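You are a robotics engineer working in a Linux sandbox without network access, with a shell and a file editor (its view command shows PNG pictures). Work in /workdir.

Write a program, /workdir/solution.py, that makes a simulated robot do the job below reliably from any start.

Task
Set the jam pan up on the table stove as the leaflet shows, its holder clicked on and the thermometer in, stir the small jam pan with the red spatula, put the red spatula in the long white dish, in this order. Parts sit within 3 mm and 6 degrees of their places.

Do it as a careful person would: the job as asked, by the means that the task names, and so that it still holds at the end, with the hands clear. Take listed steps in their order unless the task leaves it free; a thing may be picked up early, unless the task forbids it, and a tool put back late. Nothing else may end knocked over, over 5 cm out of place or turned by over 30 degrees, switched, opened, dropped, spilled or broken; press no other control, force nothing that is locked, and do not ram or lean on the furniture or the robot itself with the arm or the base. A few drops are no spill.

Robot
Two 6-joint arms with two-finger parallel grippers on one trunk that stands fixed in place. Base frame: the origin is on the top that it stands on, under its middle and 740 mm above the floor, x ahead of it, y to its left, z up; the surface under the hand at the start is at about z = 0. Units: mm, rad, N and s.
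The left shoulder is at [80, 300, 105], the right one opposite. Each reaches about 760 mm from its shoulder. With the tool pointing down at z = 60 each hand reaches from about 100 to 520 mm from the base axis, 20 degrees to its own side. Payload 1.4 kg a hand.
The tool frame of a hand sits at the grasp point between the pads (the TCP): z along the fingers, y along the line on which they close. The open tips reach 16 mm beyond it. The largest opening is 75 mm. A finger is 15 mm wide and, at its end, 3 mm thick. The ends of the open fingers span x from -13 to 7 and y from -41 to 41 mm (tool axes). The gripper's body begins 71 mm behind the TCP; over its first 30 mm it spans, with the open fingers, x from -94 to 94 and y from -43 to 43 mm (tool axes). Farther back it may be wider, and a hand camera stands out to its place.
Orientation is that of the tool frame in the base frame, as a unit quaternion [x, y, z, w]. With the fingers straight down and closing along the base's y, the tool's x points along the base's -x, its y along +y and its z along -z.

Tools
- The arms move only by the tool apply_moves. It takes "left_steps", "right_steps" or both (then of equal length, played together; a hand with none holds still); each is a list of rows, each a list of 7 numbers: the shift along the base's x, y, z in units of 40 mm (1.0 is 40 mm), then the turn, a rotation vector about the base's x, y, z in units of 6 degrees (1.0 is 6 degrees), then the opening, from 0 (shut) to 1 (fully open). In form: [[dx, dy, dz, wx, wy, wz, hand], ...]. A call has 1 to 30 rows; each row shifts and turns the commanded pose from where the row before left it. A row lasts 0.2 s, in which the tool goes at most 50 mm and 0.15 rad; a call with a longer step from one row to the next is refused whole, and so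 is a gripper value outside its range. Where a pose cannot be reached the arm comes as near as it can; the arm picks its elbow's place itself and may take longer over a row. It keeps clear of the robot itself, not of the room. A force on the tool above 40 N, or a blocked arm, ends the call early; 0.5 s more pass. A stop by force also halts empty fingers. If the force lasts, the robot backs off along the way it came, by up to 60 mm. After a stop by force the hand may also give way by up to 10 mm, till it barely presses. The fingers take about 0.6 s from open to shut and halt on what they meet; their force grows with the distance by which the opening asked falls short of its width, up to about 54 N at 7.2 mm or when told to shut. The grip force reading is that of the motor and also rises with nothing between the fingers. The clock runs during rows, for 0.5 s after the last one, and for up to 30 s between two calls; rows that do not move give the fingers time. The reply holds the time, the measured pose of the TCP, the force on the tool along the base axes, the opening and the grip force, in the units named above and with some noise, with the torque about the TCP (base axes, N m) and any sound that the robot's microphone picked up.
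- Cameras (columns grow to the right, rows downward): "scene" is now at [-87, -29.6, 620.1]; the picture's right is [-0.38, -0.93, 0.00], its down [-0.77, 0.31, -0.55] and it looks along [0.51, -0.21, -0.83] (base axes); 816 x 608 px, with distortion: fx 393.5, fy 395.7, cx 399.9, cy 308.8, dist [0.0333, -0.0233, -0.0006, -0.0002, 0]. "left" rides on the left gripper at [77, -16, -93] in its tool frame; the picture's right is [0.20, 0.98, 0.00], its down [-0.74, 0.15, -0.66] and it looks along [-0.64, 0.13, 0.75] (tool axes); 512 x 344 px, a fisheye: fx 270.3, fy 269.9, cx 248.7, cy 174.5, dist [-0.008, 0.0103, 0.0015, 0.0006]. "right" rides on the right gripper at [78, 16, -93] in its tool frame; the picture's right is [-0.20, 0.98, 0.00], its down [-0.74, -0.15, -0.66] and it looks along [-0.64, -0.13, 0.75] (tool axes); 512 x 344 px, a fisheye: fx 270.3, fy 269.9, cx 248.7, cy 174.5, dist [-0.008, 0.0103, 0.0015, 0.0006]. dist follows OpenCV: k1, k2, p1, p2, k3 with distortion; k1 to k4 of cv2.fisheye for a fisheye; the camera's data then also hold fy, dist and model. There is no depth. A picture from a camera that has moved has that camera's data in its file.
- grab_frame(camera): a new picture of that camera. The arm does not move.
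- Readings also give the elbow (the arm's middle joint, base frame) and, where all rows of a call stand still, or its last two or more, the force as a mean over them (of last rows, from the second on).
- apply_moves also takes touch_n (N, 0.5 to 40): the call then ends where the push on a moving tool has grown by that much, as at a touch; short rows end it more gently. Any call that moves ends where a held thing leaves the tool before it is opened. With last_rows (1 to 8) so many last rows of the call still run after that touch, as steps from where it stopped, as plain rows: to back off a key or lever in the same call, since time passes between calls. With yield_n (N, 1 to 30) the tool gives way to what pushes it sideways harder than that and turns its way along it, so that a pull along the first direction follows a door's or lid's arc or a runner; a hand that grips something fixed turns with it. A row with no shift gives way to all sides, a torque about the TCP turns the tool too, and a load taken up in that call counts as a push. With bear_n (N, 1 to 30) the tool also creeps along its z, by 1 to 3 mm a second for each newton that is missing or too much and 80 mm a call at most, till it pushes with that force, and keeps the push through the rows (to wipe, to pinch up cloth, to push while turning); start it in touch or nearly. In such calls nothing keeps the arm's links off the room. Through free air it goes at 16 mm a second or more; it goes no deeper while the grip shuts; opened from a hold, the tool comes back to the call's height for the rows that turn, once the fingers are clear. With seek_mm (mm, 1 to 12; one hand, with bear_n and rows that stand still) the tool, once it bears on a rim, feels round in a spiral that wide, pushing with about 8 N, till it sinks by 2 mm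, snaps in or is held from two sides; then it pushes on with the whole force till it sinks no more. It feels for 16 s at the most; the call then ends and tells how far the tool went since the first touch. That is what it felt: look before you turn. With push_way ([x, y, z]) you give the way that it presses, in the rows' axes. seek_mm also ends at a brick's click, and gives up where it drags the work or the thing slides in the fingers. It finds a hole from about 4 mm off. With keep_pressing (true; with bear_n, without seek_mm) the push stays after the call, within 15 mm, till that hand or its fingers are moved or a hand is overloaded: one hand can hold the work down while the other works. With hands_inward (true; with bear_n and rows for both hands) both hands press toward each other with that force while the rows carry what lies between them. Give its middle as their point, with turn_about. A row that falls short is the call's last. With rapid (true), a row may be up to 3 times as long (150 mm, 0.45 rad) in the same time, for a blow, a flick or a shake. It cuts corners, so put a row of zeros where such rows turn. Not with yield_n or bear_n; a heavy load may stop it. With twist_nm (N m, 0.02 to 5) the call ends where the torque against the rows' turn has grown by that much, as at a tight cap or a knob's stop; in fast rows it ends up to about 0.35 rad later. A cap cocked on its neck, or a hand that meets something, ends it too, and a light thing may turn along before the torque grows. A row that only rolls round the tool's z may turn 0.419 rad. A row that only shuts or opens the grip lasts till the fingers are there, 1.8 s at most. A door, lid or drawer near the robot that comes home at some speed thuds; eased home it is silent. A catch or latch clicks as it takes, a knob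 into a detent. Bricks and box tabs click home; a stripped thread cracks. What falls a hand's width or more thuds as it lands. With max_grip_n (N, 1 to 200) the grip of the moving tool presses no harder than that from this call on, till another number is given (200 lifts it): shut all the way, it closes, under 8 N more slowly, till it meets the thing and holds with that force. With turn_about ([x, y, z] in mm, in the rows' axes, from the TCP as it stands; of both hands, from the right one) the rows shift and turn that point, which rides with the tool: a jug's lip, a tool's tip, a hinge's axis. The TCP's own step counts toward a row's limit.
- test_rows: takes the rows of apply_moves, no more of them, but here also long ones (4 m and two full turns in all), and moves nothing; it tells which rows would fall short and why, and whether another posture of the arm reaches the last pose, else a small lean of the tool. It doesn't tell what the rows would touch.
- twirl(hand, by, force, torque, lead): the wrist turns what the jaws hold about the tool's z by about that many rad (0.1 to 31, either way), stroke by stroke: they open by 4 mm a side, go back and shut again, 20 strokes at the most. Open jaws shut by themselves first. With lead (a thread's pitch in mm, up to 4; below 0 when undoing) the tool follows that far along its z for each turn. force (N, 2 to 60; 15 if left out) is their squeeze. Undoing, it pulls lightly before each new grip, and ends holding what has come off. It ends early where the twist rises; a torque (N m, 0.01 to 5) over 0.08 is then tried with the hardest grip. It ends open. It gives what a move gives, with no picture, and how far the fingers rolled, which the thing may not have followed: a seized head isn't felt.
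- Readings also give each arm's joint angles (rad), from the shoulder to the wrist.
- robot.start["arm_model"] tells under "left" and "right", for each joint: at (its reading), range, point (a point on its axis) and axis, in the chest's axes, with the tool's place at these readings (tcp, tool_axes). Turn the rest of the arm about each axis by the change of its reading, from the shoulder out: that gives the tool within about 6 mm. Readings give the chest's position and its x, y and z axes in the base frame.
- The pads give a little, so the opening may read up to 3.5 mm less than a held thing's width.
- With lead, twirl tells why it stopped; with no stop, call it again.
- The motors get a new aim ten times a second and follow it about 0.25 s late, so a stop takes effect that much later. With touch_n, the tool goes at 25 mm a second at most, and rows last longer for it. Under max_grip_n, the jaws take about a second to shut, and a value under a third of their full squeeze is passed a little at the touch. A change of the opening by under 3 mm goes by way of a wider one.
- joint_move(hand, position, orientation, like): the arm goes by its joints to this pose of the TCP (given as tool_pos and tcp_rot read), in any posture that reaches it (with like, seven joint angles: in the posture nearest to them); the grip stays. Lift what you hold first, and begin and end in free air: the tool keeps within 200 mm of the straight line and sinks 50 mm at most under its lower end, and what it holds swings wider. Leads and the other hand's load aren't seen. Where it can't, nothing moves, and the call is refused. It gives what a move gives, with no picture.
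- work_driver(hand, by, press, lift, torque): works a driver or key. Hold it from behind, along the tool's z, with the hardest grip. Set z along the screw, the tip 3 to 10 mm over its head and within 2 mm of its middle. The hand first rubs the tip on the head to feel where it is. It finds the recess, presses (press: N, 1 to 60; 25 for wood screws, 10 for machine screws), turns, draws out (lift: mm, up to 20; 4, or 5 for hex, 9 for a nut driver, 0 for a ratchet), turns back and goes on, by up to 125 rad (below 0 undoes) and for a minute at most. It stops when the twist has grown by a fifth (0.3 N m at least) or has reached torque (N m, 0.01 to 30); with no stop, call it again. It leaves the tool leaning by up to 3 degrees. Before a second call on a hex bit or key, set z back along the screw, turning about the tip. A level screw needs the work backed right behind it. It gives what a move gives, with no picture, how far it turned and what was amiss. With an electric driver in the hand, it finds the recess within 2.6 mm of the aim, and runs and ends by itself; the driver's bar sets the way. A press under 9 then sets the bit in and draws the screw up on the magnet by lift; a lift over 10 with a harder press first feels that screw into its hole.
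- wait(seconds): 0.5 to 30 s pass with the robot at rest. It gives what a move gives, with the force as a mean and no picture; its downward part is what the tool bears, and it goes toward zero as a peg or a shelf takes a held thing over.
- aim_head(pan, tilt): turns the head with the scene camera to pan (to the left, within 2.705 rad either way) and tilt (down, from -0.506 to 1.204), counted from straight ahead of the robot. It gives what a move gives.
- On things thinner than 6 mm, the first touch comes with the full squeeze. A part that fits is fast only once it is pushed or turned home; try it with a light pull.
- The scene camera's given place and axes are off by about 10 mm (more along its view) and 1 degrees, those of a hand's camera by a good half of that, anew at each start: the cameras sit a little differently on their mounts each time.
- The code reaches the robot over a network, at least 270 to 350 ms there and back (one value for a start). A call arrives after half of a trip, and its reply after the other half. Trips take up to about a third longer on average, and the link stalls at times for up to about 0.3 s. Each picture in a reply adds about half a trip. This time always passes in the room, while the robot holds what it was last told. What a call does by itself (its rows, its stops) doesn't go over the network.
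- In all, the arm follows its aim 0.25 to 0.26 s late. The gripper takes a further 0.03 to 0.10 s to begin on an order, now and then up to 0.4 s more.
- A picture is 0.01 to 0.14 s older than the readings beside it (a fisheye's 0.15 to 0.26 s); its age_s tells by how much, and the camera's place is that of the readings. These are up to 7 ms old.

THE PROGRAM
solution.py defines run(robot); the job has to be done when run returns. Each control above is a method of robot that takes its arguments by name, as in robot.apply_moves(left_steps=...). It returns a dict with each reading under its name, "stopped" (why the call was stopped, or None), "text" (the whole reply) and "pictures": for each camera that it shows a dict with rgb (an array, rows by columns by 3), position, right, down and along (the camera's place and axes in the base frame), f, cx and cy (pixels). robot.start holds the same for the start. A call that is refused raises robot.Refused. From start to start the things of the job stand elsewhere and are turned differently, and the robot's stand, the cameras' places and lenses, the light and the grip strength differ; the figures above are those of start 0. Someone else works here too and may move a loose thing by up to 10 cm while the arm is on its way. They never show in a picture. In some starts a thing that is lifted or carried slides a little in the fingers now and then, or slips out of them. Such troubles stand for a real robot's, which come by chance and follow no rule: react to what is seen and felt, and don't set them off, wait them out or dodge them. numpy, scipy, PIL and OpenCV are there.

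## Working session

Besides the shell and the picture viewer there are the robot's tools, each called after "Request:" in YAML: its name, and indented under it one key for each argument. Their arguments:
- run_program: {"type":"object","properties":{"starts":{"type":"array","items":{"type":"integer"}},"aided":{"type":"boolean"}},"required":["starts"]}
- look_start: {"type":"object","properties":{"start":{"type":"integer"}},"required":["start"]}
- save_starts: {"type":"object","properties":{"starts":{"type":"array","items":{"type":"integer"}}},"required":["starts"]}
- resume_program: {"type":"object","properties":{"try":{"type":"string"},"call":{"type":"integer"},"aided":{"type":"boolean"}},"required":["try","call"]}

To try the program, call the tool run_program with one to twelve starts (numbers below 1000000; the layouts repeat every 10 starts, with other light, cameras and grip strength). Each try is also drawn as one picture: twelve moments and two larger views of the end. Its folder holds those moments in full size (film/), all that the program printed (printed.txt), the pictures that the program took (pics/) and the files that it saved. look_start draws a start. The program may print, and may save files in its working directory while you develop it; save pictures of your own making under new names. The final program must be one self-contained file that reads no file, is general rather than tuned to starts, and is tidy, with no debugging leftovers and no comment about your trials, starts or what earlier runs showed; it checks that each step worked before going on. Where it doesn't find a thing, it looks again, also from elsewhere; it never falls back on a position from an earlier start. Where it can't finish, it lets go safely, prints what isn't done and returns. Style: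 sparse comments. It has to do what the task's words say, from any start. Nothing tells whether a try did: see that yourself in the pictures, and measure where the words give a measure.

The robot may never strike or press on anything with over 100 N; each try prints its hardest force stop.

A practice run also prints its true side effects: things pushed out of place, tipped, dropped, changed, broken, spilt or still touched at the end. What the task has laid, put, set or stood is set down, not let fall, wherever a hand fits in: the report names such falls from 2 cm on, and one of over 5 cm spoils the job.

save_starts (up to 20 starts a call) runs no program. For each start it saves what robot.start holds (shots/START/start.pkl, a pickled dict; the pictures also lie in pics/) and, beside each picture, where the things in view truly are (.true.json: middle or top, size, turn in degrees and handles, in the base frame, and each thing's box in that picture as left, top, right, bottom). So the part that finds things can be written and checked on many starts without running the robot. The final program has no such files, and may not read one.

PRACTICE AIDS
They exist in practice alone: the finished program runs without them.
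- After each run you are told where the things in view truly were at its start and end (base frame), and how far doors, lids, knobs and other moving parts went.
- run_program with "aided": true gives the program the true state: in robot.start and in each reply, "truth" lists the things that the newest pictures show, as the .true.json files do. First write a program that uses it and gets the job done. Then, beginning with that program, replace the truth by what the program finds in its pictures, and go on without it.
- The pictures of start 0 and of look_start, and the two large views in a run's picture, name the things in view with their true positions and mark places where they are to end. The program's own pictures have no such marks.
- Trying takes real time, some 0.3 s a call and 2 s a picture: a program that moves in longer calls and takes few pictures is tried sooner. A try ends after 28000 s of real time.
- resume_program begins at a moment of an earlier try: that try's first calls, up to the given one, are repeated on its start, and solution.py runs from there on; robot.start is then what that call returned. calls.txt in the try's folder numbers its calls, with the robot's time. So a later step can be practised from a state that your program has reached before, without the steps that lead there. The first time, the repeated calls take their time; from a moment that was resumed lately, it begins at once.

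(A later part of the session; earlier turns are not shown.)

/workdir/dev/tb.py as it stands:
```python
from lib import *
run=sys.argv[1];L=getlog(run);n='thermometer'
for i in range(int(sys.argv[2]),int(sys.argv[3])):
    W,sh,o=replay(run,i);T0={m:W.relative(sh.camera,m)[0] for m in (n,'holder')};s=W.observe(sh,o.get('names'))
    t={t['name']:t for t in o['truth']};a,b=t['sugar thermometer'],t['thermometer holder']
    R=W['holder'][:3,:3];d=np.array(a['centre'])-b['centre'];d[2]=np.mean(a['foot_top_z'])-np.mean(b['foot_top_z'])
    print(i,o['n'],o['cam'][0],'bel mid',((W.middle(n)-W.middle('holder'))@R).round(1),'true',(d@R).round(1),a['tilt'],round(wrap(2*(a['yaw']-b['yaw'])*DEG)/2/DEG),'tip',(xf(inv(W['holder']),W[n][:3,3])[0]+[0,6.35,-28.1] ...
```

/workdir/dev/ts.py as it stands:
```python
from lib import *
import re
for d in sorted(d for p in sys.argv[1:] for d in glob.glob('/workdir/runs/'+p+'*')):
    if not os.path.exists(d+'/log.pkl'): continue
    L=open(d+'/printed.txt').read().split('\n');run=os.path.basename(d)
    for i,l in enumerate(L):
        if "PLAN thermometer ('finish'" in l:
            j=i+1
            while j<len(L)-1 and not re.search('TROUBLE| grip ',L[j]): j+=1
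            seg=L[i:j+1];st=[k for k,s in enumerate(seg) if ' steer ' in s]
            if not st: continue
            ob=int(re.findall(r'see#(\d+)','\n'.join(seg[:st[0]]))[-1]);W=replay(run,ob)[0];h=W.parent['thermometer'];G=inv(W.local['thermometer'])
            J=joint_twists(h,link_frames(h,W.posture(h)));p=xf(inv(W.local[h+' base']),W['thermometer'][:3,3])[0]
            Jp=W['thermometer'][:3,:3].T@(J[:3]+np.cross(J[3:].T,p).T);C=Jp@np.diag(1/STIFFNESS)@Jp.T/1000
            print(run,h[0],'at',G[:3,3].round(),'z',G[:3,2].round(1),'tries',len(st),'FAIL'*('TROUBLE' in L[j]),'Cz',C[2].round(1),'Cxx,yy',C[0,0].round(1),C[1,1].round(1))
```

```bash
cd /workdir; cat src/p3_see.py
```

```text
# Pictures

# Middle and width of each paint in log lightness and in Lab chroma over lightness.
PAINTS = {
    "black": ([3.1, 0.03, 0.11], [0.6, 0.2, 0.28]), "brass": ([3.9, 0.13, 0.67], [1.0, 0.24, 0.18]),
    "cream": ([4.15, -0.01, 0.18], [0.9, 0.1, 0.15]), "purple": ([3.95, 0.14, -0.02], [0.8, 0.11, 0.22]),
    "red": ([3.8, 0.76, 0.52], [0.9, 0.33, 0.28]), "steel": ([4.1, 0.02, 0.09], [0.8, 0.11, 0.18]),
    "white": ([4.35, 0.0, 0.12], [0.65, 0.09, 0.15])}
Fit = namedtuple("Fit", "T information score borders count share cover centre")


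def tone(lab):
    light = np.maximum(lab[..., :1], 0) + 16
    return np.concatenate([np.log(light), lab[..., 1:] / light], -1)


def likeness(tones, middle, width):
    return 1 / (1 + np.sum(((tones - np.float32(middle)) / np.float32(width)) ** 2, -1) ** 2)


def white_balance(pictures):
    """Gains that bring the brightest pale spots of a camera's pictures to a standard off-white."""
    rgb = np.concatenate([cv2.blur(np.float32(picture["rgb"]), (3, 3))[::3, ::3].reshape(-1, 3) for picture in pictures])
    rgb = rgb[(rgb.max(1) < 250) & (rgb.min(1) > 0.62 * rgb.max(1))]
    return np.array([0.74, 0.72, 0.66]) / np.median(rgb[rgb[:, 1] >= np.percentile(rgb[:, 1], 92)], axis=0)


def behind(P, tris):
    """Which points a closed mesh hides; both are given in the camera's frame."""
    a, b, c = tris[:, 0], tris[:, 1], tris[:, 2]
    out = np.zeros(len(P), bool)
    rays = unit(tris.reshape(-1, 3))
    axis = unit(rays.min(0) + rays.max(0))
    widest = (rays @ axis).min()
    near = unit(P) @ axis >= (widest if widest > 0 else -1)
    if near.any():
        volume = np.sum(a * np.cross(b, c), 1)
        k = volume < -1e-3
        Q = np.float32(P[near] - 0.6 * unit(P[near]))
        u, v, w = (Q @ np.float32(np.cross(m[k], n[k]) / volume[k, None]).T for m, n in ((b, c), (c, a), (a, b)))
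        out[near] = ((u >= 0) & (v >= 0) & (w >= 0) & (u + v + w > 1)).any(1)
    return out


def camera_pose(picture):
    axes = np.array([picture["right"], picture["down"], picture["along"]], float).T
    return pose(Rotation.from_matrix(axes).as_matrix(), picture["position"])


class Shot:
    """One picture with its lens, and what of the robot stands in its view."""

    def __init__(self, camera, picture, gains):
        self.camera, self.T, self.q = camera, camera_pose(picture), {}
        rgb = np.float32(picture["rgb"] * gains).clip(0, 1)
        self.lab = cv2.GaussianBlur(cv2.cvtColor(rgb, cv2.COLOR_RGB2Lab), (0, 0), 0.6)
        self.f = np.array([picture["f"], picture.get("fy", picture["f"])], float)
        self.c = np.array([picture["cx"], picture["cy"]], float)
        self.k = np.r_[np.asarray(picture.get("dist", []), float), np.zeros(5)][:5]
        self.fisheye = picture.get("model") == "fisheye"
        self.size = np.array(self.lab.shape[1::-1])
        self.gripper = np.zeros(self.lab.shape[:2], np.uint8)
        self.robot_tris, self.balls = [], np.zeros((0, 4))

    def lens(self, P):
        k = self.k
        if self.fisheye:
            r = np.hypot(P[..., 0], P[..., 1]) + 1e-9
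            t = np.arctan2(r, P[..., 2])
            s = np.minimum(t, 1.3) ** 2
            u = P[..., :2] * (t * (1 + s * (k[0] + s * (k[1] + s * (k[2] + s * k[3])))) / r)[..., None]
        else:
            x, y = (P[..., i] / np.maximum(P[..., 2], 1e-3) for i in (0, 1))
            s = np.minimum(x * x + y * y, 2.5)
            g = 1 + s * (k[0] + s * (k[1] + s * k[4]))
            u = np.stack([x * g + 2 * k[2] * x * y + k[3] * (s + 2 * x * x),
                          y * g + 2 * k[3] * x * y + k[2] * (s + 2 * y * y)], -1)
        return u * self.f + self.c

    def inside(self, P, border=4):
        uv = self.lens(P)
        ok = (P[..., 2] > 20) & (uv > border).all(-1) & (uv < self.size - 1 - border).all(-1)
        return ok & (norm(uv - self.c, axis=-1) < (284 - border if self.fisheye else 1.4 * self.f[0]))

    def under_gripper(self, uv):
        u, v = np.moveaxis(np.clip(np.rint(uv), 0, self.size - 1).astype(int), -1, 0)
        return self.gripper[v, u] > 0

    def under_arm(self, P):
        centres, radii = self.balls[:, :3], self.balls[:, 3] + 6
        along = unit(P) @ centres.T
        return ((np.sum(centres ** 2, 1) - along ** 2 < radii ** 2) & (along > radii)
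                & (along < norm(P, axis=-1, keepdims=True))).any(-1)


class Outline:
    """The visible edge points of a mesh at the pose T in the camera's frame."""

    def __init__(self, shot, mesh, T, screens=(), most=500, near=False):
        P, D, N, paints = mesh.edge_points(inv(T)[:3, 3], 2.5 / shot.f[0], most)
        Q = xf(T, P)
        k = np.flatnonzero(~behind(Q, xf(T, mesh.tris)))
        facing = paints[k]
        k = k[shot.inside(Q[k])]
        k = k[~shot.under_arm(Q[k])]
        k = k[~(shot.under_gripper(shot.lens(Q[k])) & ((paints[k] == "black") | (norm(Q[k], axis=1) > 140)))]
        for tris in screens:
            k = k[~behind(Q[k], tris)]
        self.shot, self.count, self.share = shot, len(k), len(k) / max(len(facing), 1)
        self.coats = [paints[k] == coat for coat in mesh.coats]
        self.cover = min(np.sum(paints[k] == coat) / max(np.sum(facing == coat), 1) for coat in mesh.coats)
        self.P, self.paints, self.rim, self.range = P[k], paints[k], N[k].any(1), norm(Q[k], axis=1)
        self.uv = shot.lens(Q[k])
        slope = np.stack([(shot.lens(Q[k] + 0.01 * axis) - self.uv) / 0.01 for axis in T[:3, :3].T], -1)
        along = unit(np.einsum("ijk,ik->ij", slope, D[k]))
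        normal = along[:, ::-1] * [-1, 1]
        g = np.einsum("ij,ijk->ik", normal, slope)
        outward = np.where(np.sum(g * N[k], 1) < 0, -1, 1)[:, None]
        self.along, self.normal, self.J = along, normal * outward, np.c_[g, np.cross(self.P, g)] * outward

    def scan(self, reach):
        """Contrast, likeness to the wanted edge and lightness at each half pixel across each point."""
        at = self.uv[:, None] + np.arange(-reach - 2, reach + 2.1, 0.5)[:, None] * self.normal[:, None]
        a, b, c = (cv2.remap(self.shot.lab, np.float32(at + side * self.along[:, None]), None, cv2.INTER_CUBIC,
                             borderMode=cv2.BORDER_REPLICATE) for side in (-1.2, 0, 1.2))
        lab, askew = (a + b + c) / 3, np.sum((a - c)[:, 4:-4] ** 2, 2)
        contrast = norm(lab[:, 6:-2] + lab[:, 5:-3] - lab[:, 3:-5] - lab[:, 2:-6], axis=2) / 3
        like = self.likeness(lab)
        within, without = like[:, :-8], like[:, 8:]
        match = np.where(self.rim[:, None], within * (1 - 0.4 * without), np.maximum(within, without))
        contrast[self.shot.under_gripper(at[:, 4:-4]) & (self.range[:, None] > 140)] = 0
        return contrast, contrast ** 2 / (contrast ** 2 + askew + 2.5) * (0.3 + 0.7 * match), lab[..., 0]

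    def borders(self):
        """How clearly each main paint ends at the silhouette."""
        at = self.uv[:, None] + np.array([-3, -2, -1, 2.5, 4])[:, None] * self.normal[:, None]
        like = self.likeness(cv2.remap(self.shot.lab, np.float32(at), None, cv2.INTER_LINEAR))
        step = (like[:, :3].max(1) - like[:, 3:].mean(1)).clip(0.03)
        return [step[k].mean() for k in self.rim & self.coats if k.sum() > 0.06 * self.rim.sum()] or [0.03]

    def likeness(self, lab):
        return likeness(tone(lab), *np.moveaxis(np.array([PAINTS[paint] for paint in self.paints])[:, None], 2, 0))

    def offsets(self, width):
        """How far the best nearby edge lies from each point, in pixels, and how good it is."""
        contrast, quality, light = self.scan(5)
        steps = np.arange(-4.5, 4.6, 0.5)
        a, b, c = contrast[:, :-2], contrast[:, 1:-1], contrast[:, 2:]
        quality = quality[:, 1:-1] * ((b >= a) & (b > c))
        best = np.argmax(quality * b ** 0.3 * np.exp(-0.5 * (steps / width) ** 2), 1)
        a, b, c, quality = (v[np.arange(self.count), best] for v in (a, b, c, quality))
        within, without = (light[np.arange(self.count), best + k] + 16 for k in (1, 9))
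        bleed = 0.4 * self.shot.fisheye * (within - without) / (within + without)
        return steps[best] + np.clip(0.25 * (a - c) / np.minimum(a - 2 * b + c, -1e-6), -0.3, 0.3) - bleed, quality


def search(outline, scatter, penalty):
    """The twist, drawn from about scatter, that lays an outline best on the picture's edges."""
    root = np.linalg.cholesky(scatter)
    reach = int(min(3 * norm(outline.J @ root) / outline.count ** 0.5 + 3, 70))
    quality = outline.scan(reach)[1]
    keep = np.arange(0, outline.count, 1 + outline.count // 200)
    quality, J = quality[keep], outline.J[keep]
    mean, rows = np.zeros(6), np.arange(len(keep))[:, None]
    for _ in range(6):
        blur = max(0.5 * norm(J @ root) / len(keep) ** 0.5, 0.5)
        soft = gaussian_filter1d(maximum_filter1d(quality, 2 * int(blur) + 1), blur)
        soft[:, [0, -1]] = soft.mean(1, keepdims=True)
        x = mean + RANDOM.normal(size=(900, 6)) @ root.T
        columns = np.clip(2 * (J @ x.T + reach) + 0.5, 0, 4 * reach).astype(int)
        best = x[np.argsort(penalty(x) - soft[rows, columns].mean(0))[:40]]
        mean, root = best.mean(0), np.linalg.cholesky(1.2 * np.cov(best.T) + 1e-6 * scatter)
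    return mean


def align(trace, T0, cov):
    """Fits a pose near T0 to a picture; trace gives the outline for a pose."""
    T, scatter, prior = T0, cov, np.linalg.inv(cov)
    outline = trace(T)
    while outline.count >= 12 and np.sum(outline.J @ scatter * outline.J) > outline.count:
        x0 = six(inv(T0) @ T)
        T = T @ twist(search(outline, scatter, lambda x: 0.002 * np.sum((x + x0) @ prior * (x + x0), 1)))
        outline, scatter = trace(T), scatter * 0.12
    for width in (2.0, 1.2):
        if outline.count < 12:
            return None
        r, quality = outline.offsets(width)
        sigma = np.hypot(0.4, 0.3 * outline.shot.f[0] / outline.range)
        x0, x = six(inv(T0) @ T), np.zeros(6)
        for _ in range(4):
            agree = 1 / (1 + ((r - outline.J @ x) / (width * sigma)) ** 2)
            weight = quality * agree / sigma ** 2 * 1.2 / outline.count ** 0.5
            information = outline.J.T @ (outline.J * weight[:, None])
            x = np.linalg.solve(information + prior, outline.J.T @ (weight * r) - prior @ x0)
        score = np.mean(quality * np.exp(-0.5 * ((r - outline.J @ x) / (2 * sigma)) ** 2))
        T = T @ twist(x)
        fit = Fit(T, information, score, outline.borders(), outline.count, outline.share, outline.cover, outline.P.mean(0))
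        outline = trace(T) if width > 1.5 else outline
    return fit


# What the robot believes

class World:
    """A tree of frames (cameras, arms, things) whose errors share one Kalman filter."""

    def __init__(self, start):
        names = ["scene camera", *MESH] + [h + part for h in SIDE for part in ("", " base", " joints", " sag", " camera")]
        self.slot = {name: slice(6 * i, 6 * i + 6) for i, name in enumerate(names)}
        self.P = np.zeros((6 * len(names),) * 2)
        self.local, self.parent, self.values = {}, {}, {}
        self.q, self.link_q, self.opening, self.force, self.gains = {}, {}, {}, {}, {}
        self.clicked, self.fallen = False, set()
        self.put("scene camera", camera_pose(start["pictures"]["scene"]), spread([8, 8, 14], 0.8))
        for hand in SIDE:
            self.q[hand] = self.link_q[hand] = read_joints(start, hand)
            self.opening[hand] = start[hand + "_opening"]
            for part, mean, deviation in ((" joints", [0, 0.5, 0.5, 0, 0, 0], [0.45, 0.7, 0.7, 2.6, 1.8, 2.6]),
                                          (" sag", [0, 0.04, 0, 0.3, 0.7, 0.5], [0.01, 0.04, 0.04, 0.2, 0.2, 0.3])):
                self.values[hand + part] = np.radians(mean)
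                self.P[self.slot[hand + part], self.slot[hand + part]] = np.diag(np.radians(deviation) ** 2)
            self.put(hand + " base", turn(Y_AXIS, -DEG), spread([11, 3.5, 3], [0.25, 0.5, 0.05]))
            self.put(hand, np.eye(4), TOOL_NOISE, hand + " base")
            self.put(hand + " camera", MOUNT[hand], spread([4, 4, 8], 0.5), hand)

    def put(self, name, local, cov, parent=None):
        s = self.slot[name]
        self.local[name], self.parent[name] = local, parent
        self.P[s], self.P[:, s] = 0, 0
        self.P[s, s] = cov

    def chain(self, name):
        """A frame's pose, and how its twist in the base frame depends on the filter's state."""
        if name is None:
            return np.eye(4), np.zeros((6, len(self.P)))
        T, J = self.chain(self.parent[name])
        if name in SIDE:
            frames = link_frames(name, self.posture(name))
            J[:, self.slot[name + " joints"]] = adjoint(T) @ joint_twists(name, frames)
            J[:, self.slot[name + " sag"]] = J[:, self.slot[name + " joints"]] * own_load(name, self.q[name])
            T = T @ frames[-1] @ TOOL_OFFSET
        T = T @ self.local[name]
        J[:, self.slot[name]] = adjoint(T)
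        return T, J

    def __getitem__(self, name):
        if name in SIDE:
            return self.tool(name, self.posture(name))
        return self[self.parent[name]] @ self.local[name] if name else np.eye(4)

    def bend(self, hand, q):
        """How far the joints truly stand beyond their readings."""
        return self.values[hand + " joints"] + self.values[hand + " sag"] * own_load(hand, q)

    def posture(self, hand):
        return self.link_q[hand] + self.bend(hand, self.q[hand])

    def tool(self, hand, q):
        return self.local[hand + " base"] @ fk(hand, q) @ TOOL_OFFSET @ self.local[hand]

    def reach(self, hand, T):
        """Postures for true tool poses, and their least distance to a limit (below 0: out of reach)."""
        q, room = ik(hand, inv(self.local[hand + " base"]) @ T @ inv(TOOL_OFFSET @ self.local[hand]))
        motors = q - self.values[hand + " joints"]
        return q, np.minimum(np.minimum(motors - Q_LOW, Q_HIGH - motors).min(-1), room / 100)

    def balls(self, hand, q, carried=np.zeros((0, 4))):
        return xf_balls(self.local[hand + " base"], arm_balls(hand, q, carried))

    def read(self, reply):
        for hand in SIDE:
            self.moved(hand, read_joints(reply, hand))
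            self.opening[hand], self.force[hand] = reply[hand + "_opening"], np.array(reply[hand + "_force"])
        for sound in re.findall(r"\b(snap|pop)\b", reply["text"]):
            self.clicked = sound == "snap"

    def moved(self, hand, q):
        s, keep = self.slot[hand], np.exp(-np.abs(q - self.q[hand]).max() / 0.5)
        self.q[hand], self.link_q[hand] = q, np.clip(self.link_q[hand], q - BACKLASH, q + BACKLASH)
        self.local[hand] = twist(keep * six(self.local[hand]))
        self.P[s] *= keep
        self.P[:, s] *= keep
        self.P[s, s] += (1 - keep ** 2) * TOOL_NOISE

    def things(self):
        return [name for name in MESH if name in self.local]

    def holder_of(self, name):
        return self.parent[name] if self.parent[name] in SIDE else None

    def riders(self, frame):
        """The things that move with a frame."""
        direct = [name for name in self.things() if self.parent[name] == frame]
        return direct + [name for child in direct for name in self.riders(child)]

    def middle(self, name):
        return xf(self[name], MESH[name].middle)[0]

    def looseness(self, name, mm, degrees):
        """A thing's own covariance for sliding on what it stands on, or between the fingers."""
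        if self.parent[name] in SIDE:
            A, cov = adjoint(inv(self.local[name])), spread([mm, 0.3 * mm, mm], [0.5 * degrees, degrees, 0.5 * degrees])
        else:
            A = adjoint(inv(self[name]) @ pose(p=self.middle(name)))
            height, tilt = np.minimum((7, 7) if name in self.fallen else PARTS[name].slack, (mm, degrees))
            cov = spread([mm, mm, height], [tilt, tilt, degrees])
        return A @ cov @ A.T

    def enter(self, name, T, mm, degrees, parent=None):
        self.put(name, inv(self[parent]) @ T, 0, parent)
        self.loosen(name, mm, degrees)

    def attach(self, name, parent, mm, degrees, change=np.eye(4)):
        """Lets a thing ride on another frame, with a change of pose in its own axes."""
        T, H, _ = self.relative(parent, name)
        F = np.eye(len(self.P))
        F[self.slot[name]] = adjoint(inv(change)) @ H
        self.local[name], self.parent[name], self.P = T @ change, parent, F @ self.P @ F.T
        self.loosen(name, mm, degrees)

    def drop(self, name):
        self.attach(name, None, 0, 0)
        self.fallen.add(name)

    def loosen(self, name, mm, degrees):
        self.P[self.slot[name], self.slot[name]] += self.looseness(name, mm, degrees)

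    def relative(self, frame, name):
        """A thing's pose in a frame, how its own twist depends on the state, and that twist's covariance."""
        (A, JA), (B, JB) = self.chain(frame), self.chain(name)
        H = adjoint(inv(B)) @ (JB - JA)
        return inv(A) @ B, H, H @ self.P @ H.T + spread(0.01, 0.001)

    def believe(self, shot, name, fit):
        """Takes in a fit, allowing for its bias along and across the line of sight."""
        ray, bias = (fit.centre if name in LONG else MESH[name].middle) - inv(fit.T)[:3, 3], spread(0, 0.15)
        bias[:3, :3] = 0.013 ** 2 * np.outer(ray, ray) + 0.0008 ** 2 * (ray @ ray) * np.eye(3)
        if name in LONG:
            axis, unseen = unit(np.cross(ray, UP)), 1.1 - fit.share
            for mode in (np.r_[0.08 * ray, 0, 0, 0], 0.2 * np.r_[np.cross(fit.centre, axis), axis]):
                bias += unseen ** 2 * np.outer(mode, mode)
        self.correct(shot.camera, name, fit.T, np.linalg.solve(np.eye(6) + fit.information @ bias, fit.information))

    def correct(self, frame, name, measured, information):
        for _ in range(3):
            T, H, S = self.relative(frame, name)
            error = six(inv(T) @ measured)
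            weight = np.linalg.solve(np.eye(6) + information @ S, information)
            if error @ weight @ error < 30:
                break
            self.loosen(name, max(norm(error[:3]), 1), max(norm(error[3:]) / DEG, 1))
        gain = self.P @ H.T @ weight
        self.P -= gain @ H @ self.P
        self.P = (self.P + self.P.T) / 2
        step = gain @ error
        for key in self.local:
            self.local[key] = self.local[key] @ twist(step[self.slot[key]])
        for key in self.values:
            self.values[key] = self.values[key] + step[self.slot[key]]

    def square_up(self, name):
        """A long thing that is held by its flat sides lies parallel to the pads."""
        roll = np.arcsin(self.local[name][1, 0] * np.sign(self.local[name][1, 1]) * 0.999)
        if abs(roll) < 0.5:
            self.correct(self.parent[name], name, self.local[name] @ turn(UP, -roll), np.diag([0, 0, 0, 0, 0, 1500]))

    def fingers(self, hand):
        return {side: shift(0, side * self.opening[hand] / 2) for side in FINGERS}

    def find_mount(self, hand, pictures):
        """Measures where a hand's camera sits from the outline of its open fingers."""
        mesh = Mesh(*((xf(T, FINGERS[side].tris.reshape(-1, 3)), np.arange(FINGERS[side].tris.size // 3).reshape(-1, 3),
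                       "black") for side, T in self.fingers(hand).items()))
        mesh.sharp[:] = False
        cuff, A = Mesh(box(-80, 8, -70, 70, -130, -44, "black")), adjoint(MOUNT[hand])
        fits = [align(lambda T: Outline(shot, mesh, T, [xf(T, cuff.tris)], 900), inv(MOUNT[hand]),
                      A @ spread([4, 4, 8], 0.4) @ A.T)
                for shot in 2 * [Shot(hand, picture, self.gains[hand]) for picture in pictures]]
        fit = max(filter(None, fits), key=lambda fit: fit.score)
        self.put(hand + " camera", inv(fit.T), spread(0.25, 0.08), hand)

    def shot(self, camera, picture, q=None):
        shot = Shot(camera + " camera", picture, self.gains[camera])
        shot.q = dict(q or self.q)
        self.recall(shot)
        view = inv(shot.T)
        for hand in SIDE:
            tool = view @ self[hand]
            tris = [xf(tool @ T, FINGERS[side].tris) for side, T in self.fingers(hand).items()]
            shot.robot_tris += tris
            balls = xf_balls(view, self.balls(hand, self.posture(hand)))
            shot.balls = np.r_[shot.balls, balls[:10] if hand == camera else balls]
            if hand == camera:
                for corners in np.concatenate(tris + [xf(tool, PALM.tris)]):
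                    rim = np.concatenate(np.linspace(corners, np.roll(corners, -1, 0), 8, axis=1))
                    if (rim[:, 2] > 5).any():
                        cv2.fillPoly(shot.gripper, [np.int32(np.rint(shot.lens(rim[rim[:, 2] > 5])))], 1)
                shot.gripper = cv2.dilate(shot.gripper, np.ones((7, 7), np.uint8))
        return shot

    def recall(self, shot):
        """Goes back to the arms' postures of an earlier picture."""
        for hand in SIDE:
            self.moved(hand, shot.q[hand])
        shot.T = self[shot.camera]
        return shot

    def screens(self, shot, name):
        view = inv(shot.T)
        return shot.robot_tris + [xf(view @ self[other], MESH[other].tris) for other in self.things() if other != name]

    def tracer(self, shot, name):
        screens = self.screens(shot, name)
        return lambda T: Outline(shot, MESH[name], T, screens)

    def measure(self, shot, name, wide=True):
        T, _, S = self.relative(shot.camera, name)
        trace = self.tracer(shot, name)
        fit = align(trace, T, 2 * S + self.looseness(name, 0.7, 0.7))
        hand = self.holder_of(name)
        snug = self.parent[name] in ("pan", "holder") or hand and (
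            MESH[name].radius < 50 or name in LONG and shot.camera.startswith(hand))
        if wide and not snug and fit and fit.share > 0.3 and merit(name, fit) < 0.95:
            other = align(trace, T, 2 * S + self.looseness(name, 7, 5))
            if merit(name, other) > max(merit(name, fit) + 0.13, 0.55) and other.share > 0.3:
                return other
        return fit

    def observe(self, shot, names=None):
        """Corrects the beliefs by a picture, beginning with what shows best; gives the fits that were believed."""
        names, seen = [name for name in dict.fromkeys(names or MESH) if name in self.local], {}
        for name in filter(self.holder_of, set(names) & set(LONG)):
            self.square_up(name)
        fits = {name: self.measure(shot, name) for name in names}
        order = sorted((name for name in names if fits[name]), key=lambda name: -evidence(name, fits[name]))
        for name in order:
            fit = self.measure(shot, name) if seen else fits[name]
            T, _, S = self.relative(shot.camera, name)
            doubt = np.trace(S[:3, :3]) ** 0.5
            least, share = (0.4, 0.25) if self.holder_of(name) else (np.interp(doubt, (3, 6), (0.42, 0.55)), 0.45)
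            if merit(name, fit) > least and fit.share > min(0.15 + 2 * doubt / MESH[name].radius, share):
                self.loosen(name, 0.1, 0.1)
                self.believe(shot, name, fit)
                seen[name], shot.T = fit, self[shot.camera]
        return seen


def merit(name, fit, pool=gmean):
    """How well a fit matches; about 1 where the thing truly is."""
    return fit.score * pool(fit.borders) ** 0.35 / PARTS[name].clarity if fit else 0.0


def evidence(name, fit):
    return (merit(name, fit) - 0.5) * (fit.count * fit.share) ** 0.5
```

```bash
cd /workdir/dev; python tb.py 029_start142 107 137 2>&1 | sed 's/  */ /g; s/\[ /[/g' | cut -c1-150; cat z.py | head -30
```

```text
107 267 s bel mid [3.8 -5. 136.2] true [1.5 -5.1 137.5] 1 1 tip [5.2 0.6 21.8] eye [416. -233. 472.] sto 1.52 pan 0.92 the 1.09 hol 0.98 sup 0.79
108 269 l bel mid [1.7 -3. 136.1] true [2.3 -3.8 138. ] 1 1 tip [2.5 3.3 21.8] eye [15. -198. 134.] hol 1.54 the 0.95 pan 1.20
109 270 r bel mid [1.7 -3. 136. ] true [2.3 -3.8 138.5] 1 1 tip [2.5 2.9 21.7] eye [131. -27. 202.] the 0.61
110 273 l bel mid [1.7 -2.7 136.7] true [2.1 -4. 139. ] 0 0 tip [2.6 3.4 22.3] eye [195. -69. 145.] hol 1.32 sto 1.35 sup 0.99 pan 0.72 the 0.52
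111 274 r bel mid [1.7 -2.7 136.6] true [2.1 -4. 139.5] 0 0 tip [2.6 3.4 22.3] eye [131. -27. 203.] the 0.60
112 278 l bel mid [-0.5 -6.7 120.8] true [-0.3 -7.6 122.5] 1 0 tip [-0.2 -0.4 6.5] eye [196. -70. 144.] hol 1.27 sto 1.28 sup 0.99 pan 0.71 the 0.56
113 279 r bel mid [-0.5 -6.7 120.8] true [-0.3 -7.6 123. ] 1 0 tip [-0.2 -0.4 6.4] eye [129. -32. 186.] the 0.61
114 281 l bel mid [-9.1 -6. 109.8] true [-4.3 -8.3 114. ] 2 0 tip [-13.5 0.8 -4.5] eye [196. -69. 143.] sto 1.33 hol 1.12 sup 1.03 pan 0.72 the 0.58
115 282 r bel mid [-9. -6.1 109.8] true [-4.3 -8.3 114. ] 2 0 tip [-13.4 0.9 -4.5] eye [122. -31. 168.] the 0.62
116 286 l bel mid [-3.9 -3.9 120.3] true [1.3 -6.4 124.5] 5 -1 tip [-2.7 2.8 6. ] eye [196. -69. 142.] sto 1.30 hol 1.09 sup 1.04 pan 0.73 the 0.58
117 287 r bel mid [-4. -4. 120.4] true [1.3 -6.4 124.5] 5 -1 tip [-2.7 2.8 6. ] eye [124. -30. 185.] the 0.62
118 290 l bel mid [-4.9 -5.2 122.5] true [0.2 -7.6 126.5] 5 -1 tip [-4.4 0.9 8.2] eye [196. -68. 141.] sto 1.30 hol 1.14 sup 1.07 pan 0.72 the 0.48
119 291 r bel mid [-4.9 -5.2 122.5] true [0.2 -7.6 126.5] 5 -1 tip [-4.4 0.8 8.2] eye [124. -30. 186.] the 0.61
120 293 l bel mid [-10.9 -3.7 108.8] true [-2.6 -7.1 113.5] 5 -1 tip [-15.3 2.7 -5.5] eye [196. -68. 140.] sto 1.26 hol 1.05 sup 1.06 pan 0.71 the 0.5
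121 294 r bel mid [-10.8 -3.7 108.8] true [-2.6 -7.1 113.5] 5 -1 tip [-15.2 2.6 -5.5] eye [120. -30. 165.] the 0.57
122 297 l bel mid [3.8 -6.2 121. ] true [12. -9.9 125.6] 8 -1 tip [4.5 0.4 6.6] eye [197. -68. 140.] sto 1.24 hol 1.09 sup 1.05 pan 0.70 the 0.55
123 298 r bel mid [3.8 -6.2 120.9] true [12. -9.9 126.1] 8 -1 tip [4.4 0.3 6.6] eye [132. -32. 182.] the 0.60
124 300 l bel mid [3.5 -7.6 122.3] true [10.2 -11.2 127.6] 7 -1 tip [3.7 -1.5 8. ] eye [197. -68. 139.] sto 1.35 hol 1.13 sup 1.08 pan 0.74 the 0.50
125 301 r bel mid [3.6 -7.6 122.3] true [10.2 -11.2 127.6] 7 -1 tip [3.9 -1.6 8. ] eye [132. -33. 183.] the 0.62
126 303 l bel mid [-2.6 -6.4 108.2] true [8.1 -10.6 115.1] 9 -1 tip [-5.8 0.3 -6.1] eye [197. -68. 138.] sto 1.32 hol 0.94 sup 1.08 pan 0.76 the 0.54
127 304 r bel mid [-2.4 -6.5 108.1] true [8.1 -10.6 115.1] 9 -1 tip [-5.5 0.4 -6.2] eye [127. -33. 163.] the 0.59
128 309 l bel mid [-0.3 -6.9 119.9] true [10.2 -11.2 126.6] 11 -1 tip [0.2 -0.4 5.5] eye [197. -68. 138.] sto 1.31 hol 1.05 sup 1.05 pan 0.73 the 0.47
129 310 r bel mid [-0.2 -7. 119.8] true [10.2 -11.2 126.6] 11 -1 tip [0.4 -0.5 5.5] eye [127. -34. 179.] the 0.60
130 312 l bel mid [-1. -8.5 121.1] true [10.3 -13.5 127.1] 11 -1 tip [-0.1 -1.9 6.7] eye [198. -68. 138.] sto 1.31 hol 1.07 sup 1.08 pan 0.73 the 0.48
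131 313 r bel mid [-0.9 -8.6 121. ] true [10.4 -13.5 127.1] 11 -1 tip [0. -2. 6.7] eye [126. -35. 180.] the 0.62
132 315 l bel mid [-0.1 -8.4 97.1] true [11.5 -13.3 104.6] 12 -1 tip [1.3 -2.1 -17.2] eye [197. -68. 137.] sto 1.34 sup 1.05 pan 0.76 hol 0.77 the 0.6
133 316 r bel mid [0.1 -8.5 97.1] true [11.5 -13.3 104.6] 12 -1 tip [1.6 -2.1 -17.3] eye [127. -35. 156.] the 0.63
134 318 l bel mid [-2.7 -10.4 30.7] true [11.5 -16.4 38.6] 14 -1 tip [-3.3 -5.3 -83.6] eye [197. -67. 137.] sto 1.31 sup 1.07 pan 0.68
135 319 r bel mid [-2.8 -13. 31.1] true [11.6 -16.3 38.6] 14 -1 tip [-3.6 -9.5 -83.2] eye [124. -38. 88.] hol 1.21 the 0.88 pan 1.11
136 322 l bel mid [-2.9 -12.9 31.1] true [-18.1 -44.5 -20. ] 63 67 tip [-3.6 -9.6 -83.2] eye [197. -67. 136.] sto 1.30 sup 1.04 pan 0.62
"""z.py run name scale i i i : raw close-ups round a thing (i suffixed with o: overlay)"""
from lib import *
run,n,k=sys.argv[1:4];ims=[]
for a in sys.argv[4:]:
    r,a=a.split('/') if '/' in a else (run,a)
    W,sh,o=replay(r,int(a.rstrip('o')));T=W.relative(sh.camera,n)[0]
    ims.append(label(closeup(sh,T,W.tracer(sh,n)(T) if 'o' in a else None,MESH[n].middle,MESH[n].radius*float(k),300),a))
while len(ims)%5 and len(ims)>5: ims.append(0*ims[0])
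show(np.vstack([np.hstack(ims[i:i+5]) for i in range(0,len(ims),5)]))
```

```bash
cd /workdir/dev; python z.py 029_start142 thermometer 1.1 108o 110 110o 111 111o 116o 128 128o 129 129o
```

```text
(no output)
```

View /workdir/tmp/a.png

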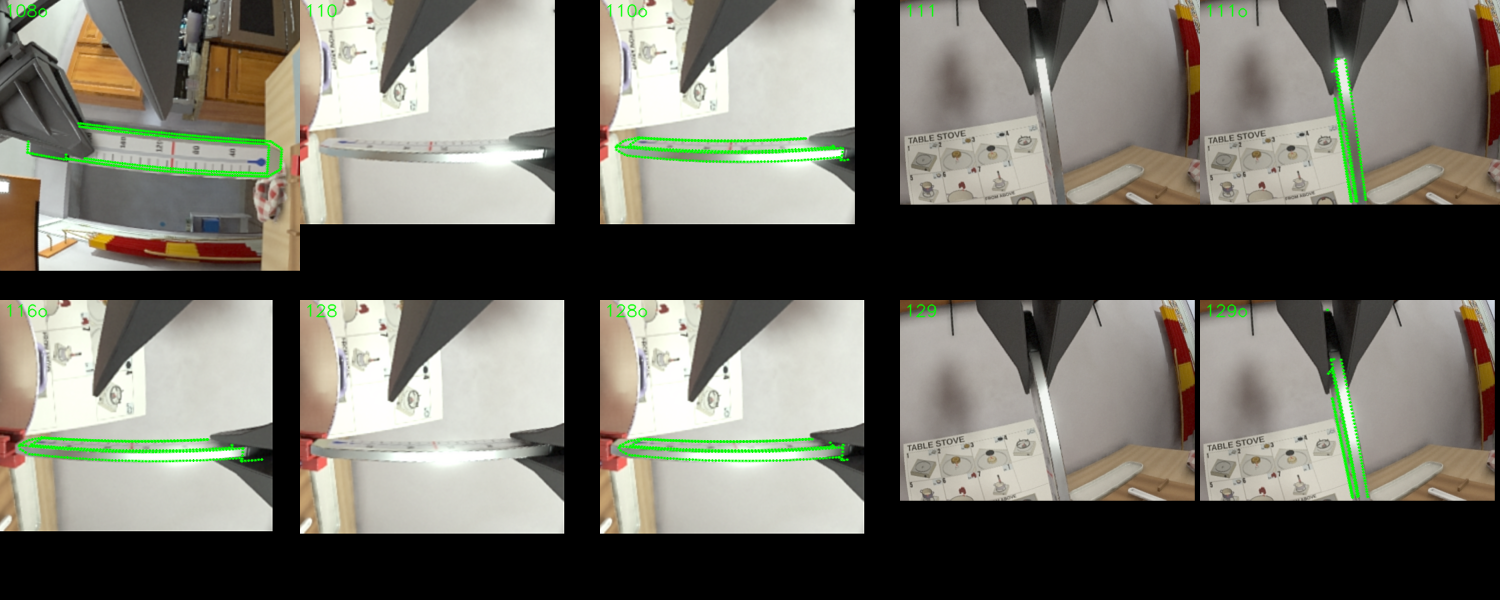

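```bash
cd /workdir; cat src/p2_parts.py; cd dev; python ts.py 026 027 028 | cut -c1-100
```

```text
# Shapes

class Mesh:
    """Closed triangle pieces, each with a paint, and the edges that a camera can see on them."""

    def __init__(self, *pieces):
        tris, ends, normals, paints, areas = [], [], [], [], Counter()
        for V, F, paint in pieces:
            V, where = np.unique(np.round(V, 4), axis=0, return_inverse=True)
            F = where.ravel()[F]
            N = np.cross(V[F[:, 1]] - V[F[:, 0]], V[F[:, 2]] - V[F[:, 0]])
            F, N = F[norm(N, axis=1) > 1e-6], N[norm(N, axis=1) > 1e-6]
            if np.sum(N * V[F[:, 0]]) < 0:
                F, N = F[:, ::-1], -N
            E = np.sort(np.concatenate([F[:, [0, 1]], F[:, [1, 2]], F[:, [2, 0]]]), axis=1)
            order = np.lexsort(E.T)
            E, N = E[order], unit(np.tile(N, (3, 1)))[order]
            i = np.flatnonzero((E[1:] == E[:-1]).all(1) & (np.sum(N[1:] * N[:-1], 1) < 0.9999))
            tris.append(V[F])
            ends.append(V[E[i]])
            normals.append(np.stack([N[i], N[i + 1]], 1))
            paints += [paint] * len(i)
            areas[paint] += norm(np.cross(*np.diff(V[F.T], axis=0)), axis=1).sum()
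        self.tris, self.ends, self.normals = np.concatenate(tris), np.concatenate(ends), np.concatenate(normals)
        self.paints = np.array(paints)
        self.coats = [paint for paint, area in areas.items() if area > 0.1 * sum(areas.values())]
        self.sharp = np.sum(self.normals[:, 0] * self.normals[:, 1], 1) < 0.6
        self.corners = np.unique(self.ends.reshape(-1, 3), axis=0)
        self.middle = (self.corners.min(0) + self.corners.max(0)) / 2
        self.radius = norm(self.corners - self.middle, axis=1).max()
        dense = np.concatenate(np.linspace(self.ends[:, 0], self.ends[:, 1], 12))
        self.skin = dense[np.unique(dense // (self.radius / 5), axis=0, return_index=True)[1]]

    def edge_points(self, eye, spacing, most):
        """Points, directions, outward normals (zero on creases) and paints of the edges that face the eye."""
        a, b = self.ends[:, 0], self.ends[:, 1]
        front = np.einsum("ijk,ik->ij", self.normals, eye - a) > 0
        rim = front[:, 0] != front[:, 1]
        i = np.flatnonzero(rim | (self.sharp & front.all(1)))
        seen = norm(unit(a[i] - eye) - unit(b[i] - eye), axis=1)
        seen /= max(spacing, seen.sum() / most)
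        total = np.r_[0, np.cumsum(seen)]
        at = np.arange(0.5, total[-1])
        k = np.searchsorted(total, at) - 1
        part, i = (at - total[k]) / seen[k], i[k]
        return (a[i] + part[:, None] * (b[i] - a[i]), unit(b[i] - a[i]), self.normals[i].sum(1) * rim[i, None],
                self.paints[i])


def loft(sections, paint, closed=False):
    S = np.asarray(sections, float)
    n, m = S.shape[:2]
    i, j = np.meshgrid(np.arange(n if closed else n - 1), np.arange(m), indexing="ij")
    a, b, c, d = (((i + di) % n * m + (j + dj) % m).ravel() for di, dj in ((0, 0), (0, 1), (1, 1), (1, 0)))
    F = [np.c_[a, b, c], np.c_[a, c, d]]
    if not closed:
        k = np.arange(1, m - 1)
        F += [np.c_[0 * k, k + 1, k], np.c_[0 * k, k, k + 1] + (n - 1) * m]
    return S.reshape(-1, 3), np.concatenate(F), paint


def lathe(profile, paint, n=48):
    return loft([[(r * np.cos(a), r * np.sin(a), z) for r, z in profile] for a in circle(n)], paint, True)


def slab(x0, x1, y0, y1, z):
    return [(x0, y0, z), (x1, y0, z), (x1, y1, z), (x0, y1, z)]


def box(x0, x1, y0, y1, z0, z1, paint):
    return loft([slab(x0, x1, y0, y1, z) for z in (z0, z1)], paint)


def rounded(hx, hy, r, z, n=4):
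    return [((hx - r) * sx + r * np.cos(a), (hy - r) * sy + r * np.sin(a), z)
            for k, (sx, sy) in enumerate(((1, 1), (-1, 1), (-1, -1), (1, -1)))
            for a in (k + np.linspace(0, 1, n)) * PI / 2]


def placed(piece, T):
    return xf(T, piece[0]), piece[1], piece[2]


def stove_mesh():
    top = 55.8
    body = [rounded(119.2 - inset, 119.2 - inset, 6 - inset, z) for inset, z in ((0, 10), (0, 49.4), (1.5, 52.9), (5, 54.4))]
    return Mesh(loft(body, "cream"), box(-110.6, 110.6, -110.6, 110.6, 40, top, "steel"),
                placed(lathe([(88.4, 57.7), (89.3, 60.7), (88.95, 59.2)], "steel", 32), turn(UP, PI / 32)),
                lathe([(0, top), (9.4, top), (9.4, top + 6.7), (8.4, top + 9.3), (0, top + 9.3)], "steel", 24),
                placed(lathe([(0, top), (2.2, top), (2.2, 68.5), (1, 72.5), (0, 72.5)], "white", 10), shift(0, -24.9)),
                placed(lathe([(0, 0), (13, 0), (12.6, 11), (0, 11)], "black", 20),
                       shift(72.5, -120.5, 29) @ turn(X_AXIS, PI / 2)))


def crown_mesh():
    gap = np.arcsin(5.9 / 28.8)
    outer = [(5.9, -20.2), *((28.8 * np.sin(a), -28.8 * np.cos(a)) for a in np.linspace(gap, 2 * PI - gap, 37)), (-5.9, -20.2)]
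    inner = [(10.5 * np.sin(a), -10.5 * np.cos(a)) for a in np.r_[0, 0.3, np.linspace(0.62, 2 * PI - 0.62, 39), -0.3]]
    outer = [(0, -20.2), (3, -20.2), *outer, (-3, -20.2)]
    return Mesh(loft([[(*i, 0), (*o, 0), (*o, 16.2), (*i, 16.2)] for o, i in zip(outer, inner)], "brass", True))


def support_mesh():
    prong = loft([[(a, -2.9, low), (a, 2.9, low), (b, 2.9, high), (b, -2.9, high)]
                  for a, low, b, high in ((82.4, 3, 86.5, 3), (82.4, 29, 86.5, 35.4), (36.5, 29, 36.5, 35.4))], "black")
    tip = loft([slab(79.9, 86.5, -2.9, 2.9, 35.4), slab(85.2, 86.5, -2.9, 2.9, 42.9)], "black")
    return Mesh(lathe([(80.7, 0), (88.2, 0), (88.2, 7.8), (80.7, 7.8)], "black"),
                *(placed(piece, T) for T in turn(UP, circle(4)) for piece in (prong, tip)))


def pan_mesh():
    path = np.array([(72, -29.1), (99.9, -23.6), (104.1, -21.4), (105.9, -17.6)])
    path = np.r_[path, path[::-1] * [1, -1]]
    ways = unit(np.diff(path, axis=0))
    ways = unit(np.r_[ways[:1], ways[1:] + ways[:-1], ways[-1:]])
    handle = loft([[(x + 4.2 * np.cos(a) * v, y - 4.2 * np.cos(a) * u, 68.2 + 4.2 * np.sin(a)) for a in circle(10)]
                   for (x, y), (u, v) in zip(path, ways)], "purple")
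    wall = [(0, 0), (68, 0.3), (73.4, 1.8), (76, 4.2), (76.8, 7.5), (77.6, 75), (75.2, 75), (73, 10), (66, 4), (0, 4)]
    bead = [(76.3 + 1.5 * np.cos(a), 75 + 1.5 * np.sin(a)) for a in circle(8)]
    rib = lathe([(0, 53), (2.8, 54), (2.8, 73.5), (0, 74.5)], "red", 10)
    return Mesh(lathe(wall, "purple"), lathe(bead, "purple"), handle, placed(handle, turn(UP, PI)),
                *(placed(rib, shift(x, 80, 0.6)) for x in (-12.7, 12.7)))


def holder_mesh():
    half = np.array([((9.1, -14.1), (9.1, -11.3)), ((17.9, -14.1), (15, -11.3)), ((17.9, 1.7), (15, -1.4))])
    sleeve = [[(*a, 0.3), (*b, 0.3), (*b, 28.1), (*a, 28.1)] for a, b in np.r_[half, half[::-1] * [-1, 1]]]
    clip = [[(-9, *a), (9, *a), (9, *b), (-9, *b)]
            for a, b in (((2, 16.8), (2, 32.2)), ((9.4, 16.8), (13.6, 32.2)), ((12.1, 2.2), (13.6, 2.2)))]
    return Mesh(loft(sleeve, "red"), loft(clip, "red"))


def thermometer_mesh():
    blade = [slab(-w, w, -t, t, z) for w, t, z in ((8.4, 1.5, 0), (14, 3.3, 10.8), (14, 3.3, 180))]
    return Mesh(loft(blade, "steel"), box(-11.6, 11.6, -3.6, 3.6, 12, 162.5, "white"),
                box(-14.6, 14.6, -5.5, 5.5, 168.5, 205, "black"))


def spatula_mesh():
    def ovals(*sizes):
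        return [[(w * np.cos(a), t * np.sin(a), z) for a in circle(12)] for w, t, z in sizes]
    return Mesh(loft(ovals((19.4, 1, 0), (25.4, 1.5, 7), (26.4, 3, 58.4), (12.3, 5, 79.8)), "red"),
                loft(ovals((9.8, 4.3, 70), (9.8, 4.3, 243), (4.2, 3.1, 250)), "white"))


def dish_mesh():
    return Mesh(loft([rounded(141, 41, 25, 0, 7), rounded(145, 45, 29, 15, 7)], "white"))


def finger_mesh(side):
    def section(z):
        inner, outer, back = 0.0447 * (14.8 - z) - 0.08, finger_thickness(z), finger_back(z)
        return [(6.97, side * inner, z), (6.9, side * outer, z), (back + 2, side * outer * 0.6, z), (back, side * inner, z)]
    return Mesh(loft([section(z) for z in (14.8, -11.8, -53.3, -75)], "black"))


def lid_mesh():
    profile = [(0, 0), (9, 0), (9, 6.1), (25.6, 6.1), (26.6, 7.1), (26.6, 13.3), (25.6, 14.3), (0, 15.7)]
    return Mesh(lathe(profile, "black", 36))


BOARD, PLATE, DISH_FLOOR = 10.0, 55.8, 4.0
# symmetry: the turns in which a body looks the same; stand: how high it is propped up on its board;
# slack: how far its height and tilt may differ from that (mm, degrees); clarity: the score of a true fit;
# bottoms: the sides on which it can lie.
Part = namedtuple("Part", "mesh symmetry stand slack clarity bottoms", defaults=[[-UP]])
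PARTS = {
    "stove": Part(stove_mesh(), 4, 10, (0.5, 0.15), 0.32),
    "pan": Part(pan_mesh(), 2, 0, (1.5, 0.7), 0.42),
    "support": Part(support_mesh(), 4, 0, (1.5, 1), 0.48),
    "spatula": Part(spatula_mesh(), 1, 12, (4, 1.5), 0.55, [Y_AXIS, (1, 1, 0), (-1, 1, 0)]),
    "lid": Part(lid_mesh(), 36, 1.5, (2, 2), 0.72),
    "dish": Part(dish_mesh(), 2, 0, (0.5, 0.2), 0.5),
    "thermometer": Part(thermometer_mesh(), 1, 11.5, (4, 1.5), 0.4, [Y_AXIS, X_AXIS, (1, 1, 0), (-1, 1, 0)]),
    "crown": Part(crown_mesh(), 36, 0, (1.5, 1), 0.42),
    "holder": Part(holder_mesh(), 1, 13, (4, 4), 0.37,
                   [-UP, Y_AXIS, -Y_AXIS, (0, -1, 4), (4, 3, 0), (-4, 3, 0), X_AXIS, -X_AXIS])}
LONG = ("thermometer", "spatula")
MESH = {name: part.mesh for name, part in PARTS.items()}
FINGERS = {1: finger_mesh(1), -1: finger_mesh(-1)}
PALM = Mesh(box(-80, 14, -75, 75, -130, -58, "black"))


def rests(name):
    """The poses in which a thing can lie on the plane z = 0."""
    bottoms = unit(np.array(PARTS[name].bottoms))
    T = pose(rot(unit(np.cross(UP, bottoms)) * np.arccos(-bottoms[:, 2:])))
    return shift(z=-xf(T, MESH[name].corners)[..., 2].min(1)) @ T


026_start120 l at [  0.   1. 159.] z [ 1. -0. -0.] tries 2  Cz [ 5.3  1.2 12.7] Cxx,yy 4.7 11.4
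026_start121 r at [  1.  -0. 188.] z [-0.  1. -0.] tries 1  Cz [3.6 3.6 6.8] Cxx,yy 12.7 3.4
026_start122 r at [ -3.  -0. 186.] z [ 0.8 -0.  -0.6] tries 5  Cz [6.7 0.3 4.1] Cxx,yy 16.1 12.4
026_start123 r at [ -0.  -4. 186.] z [ 0.  1. -0.] tries 1  Cz [3.7 2.8 6.1] Cxx,yy 13.3 2.5
026_start124 l at [ -1.   0. 120.] z [1. 0. 0.] tries 3  Cz [ 3.5  1.8 13.1] Cxx,yy 3.2 10.9
026_start125 l at [  2.  -1. 187.] z [ 0.9 -0.1 -0.5] tries 7 FAIL Cz [4.6 2.2 3.9] Cxx,yy 9.6 18.0
026_start125 l at [  4.  -1. 185.] z [ 1.  -0.1 -0.2] tries 3  Cz [3.  2.5 4.1] Cxx,yy 4.0 16.7
026_start126 r at [  0.  -6. 187.] z [ 0.   0.8 -0.5] tries 1  Cz [0.7 7.4 6.9] Cxx,yy 13.4 14.3
026_start127 l at [  2.  -1. 160.] z [ 1.  -0.1  0.2] tries 1  Cz [ 3.7  1.8 13. ] Cxx,yy 3.1 11.3
026_start128 l at [ -0.   3. 186.] z [ 0. -1. -0.] tries 1  Cz [ 1.8 -6.1 12. ] Cxx,yy 12.4 6.1
026_start129 r at [ -0.  -4. 190.] z [-0.   0.9 -0.3] tries 1  Cz [-2.3  7.1  7.9] Cxx,yy 13.2 10.0
027_start130 l at [ -1.  -2. 187.] z [ 1.  -0.1 -0. ] tries 7 FAIL Cz [ 5.8  1.6 12.4] Cxx,yy 6.0 12
027_start130 l at [ -1.  -2. 184.] z [ 1.  -0.1 -0. ] tries 1  Cz [ 5.8  1.5 12.5] Cxx,yy 5.9 12.8
027_start131 r at [  1.  -8. 187.] z [-0.   1.   0.1] tries 1  Cz [3.6 3.1 7.1] Cxx,yy 12.2 2.9
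027_start138 l at [ -1.   3. 185.] z [ 0. -1. -0.] tries 1  Cz [ 1.8 -6.  11.9] Cxx,yy 12.3 6.1
```

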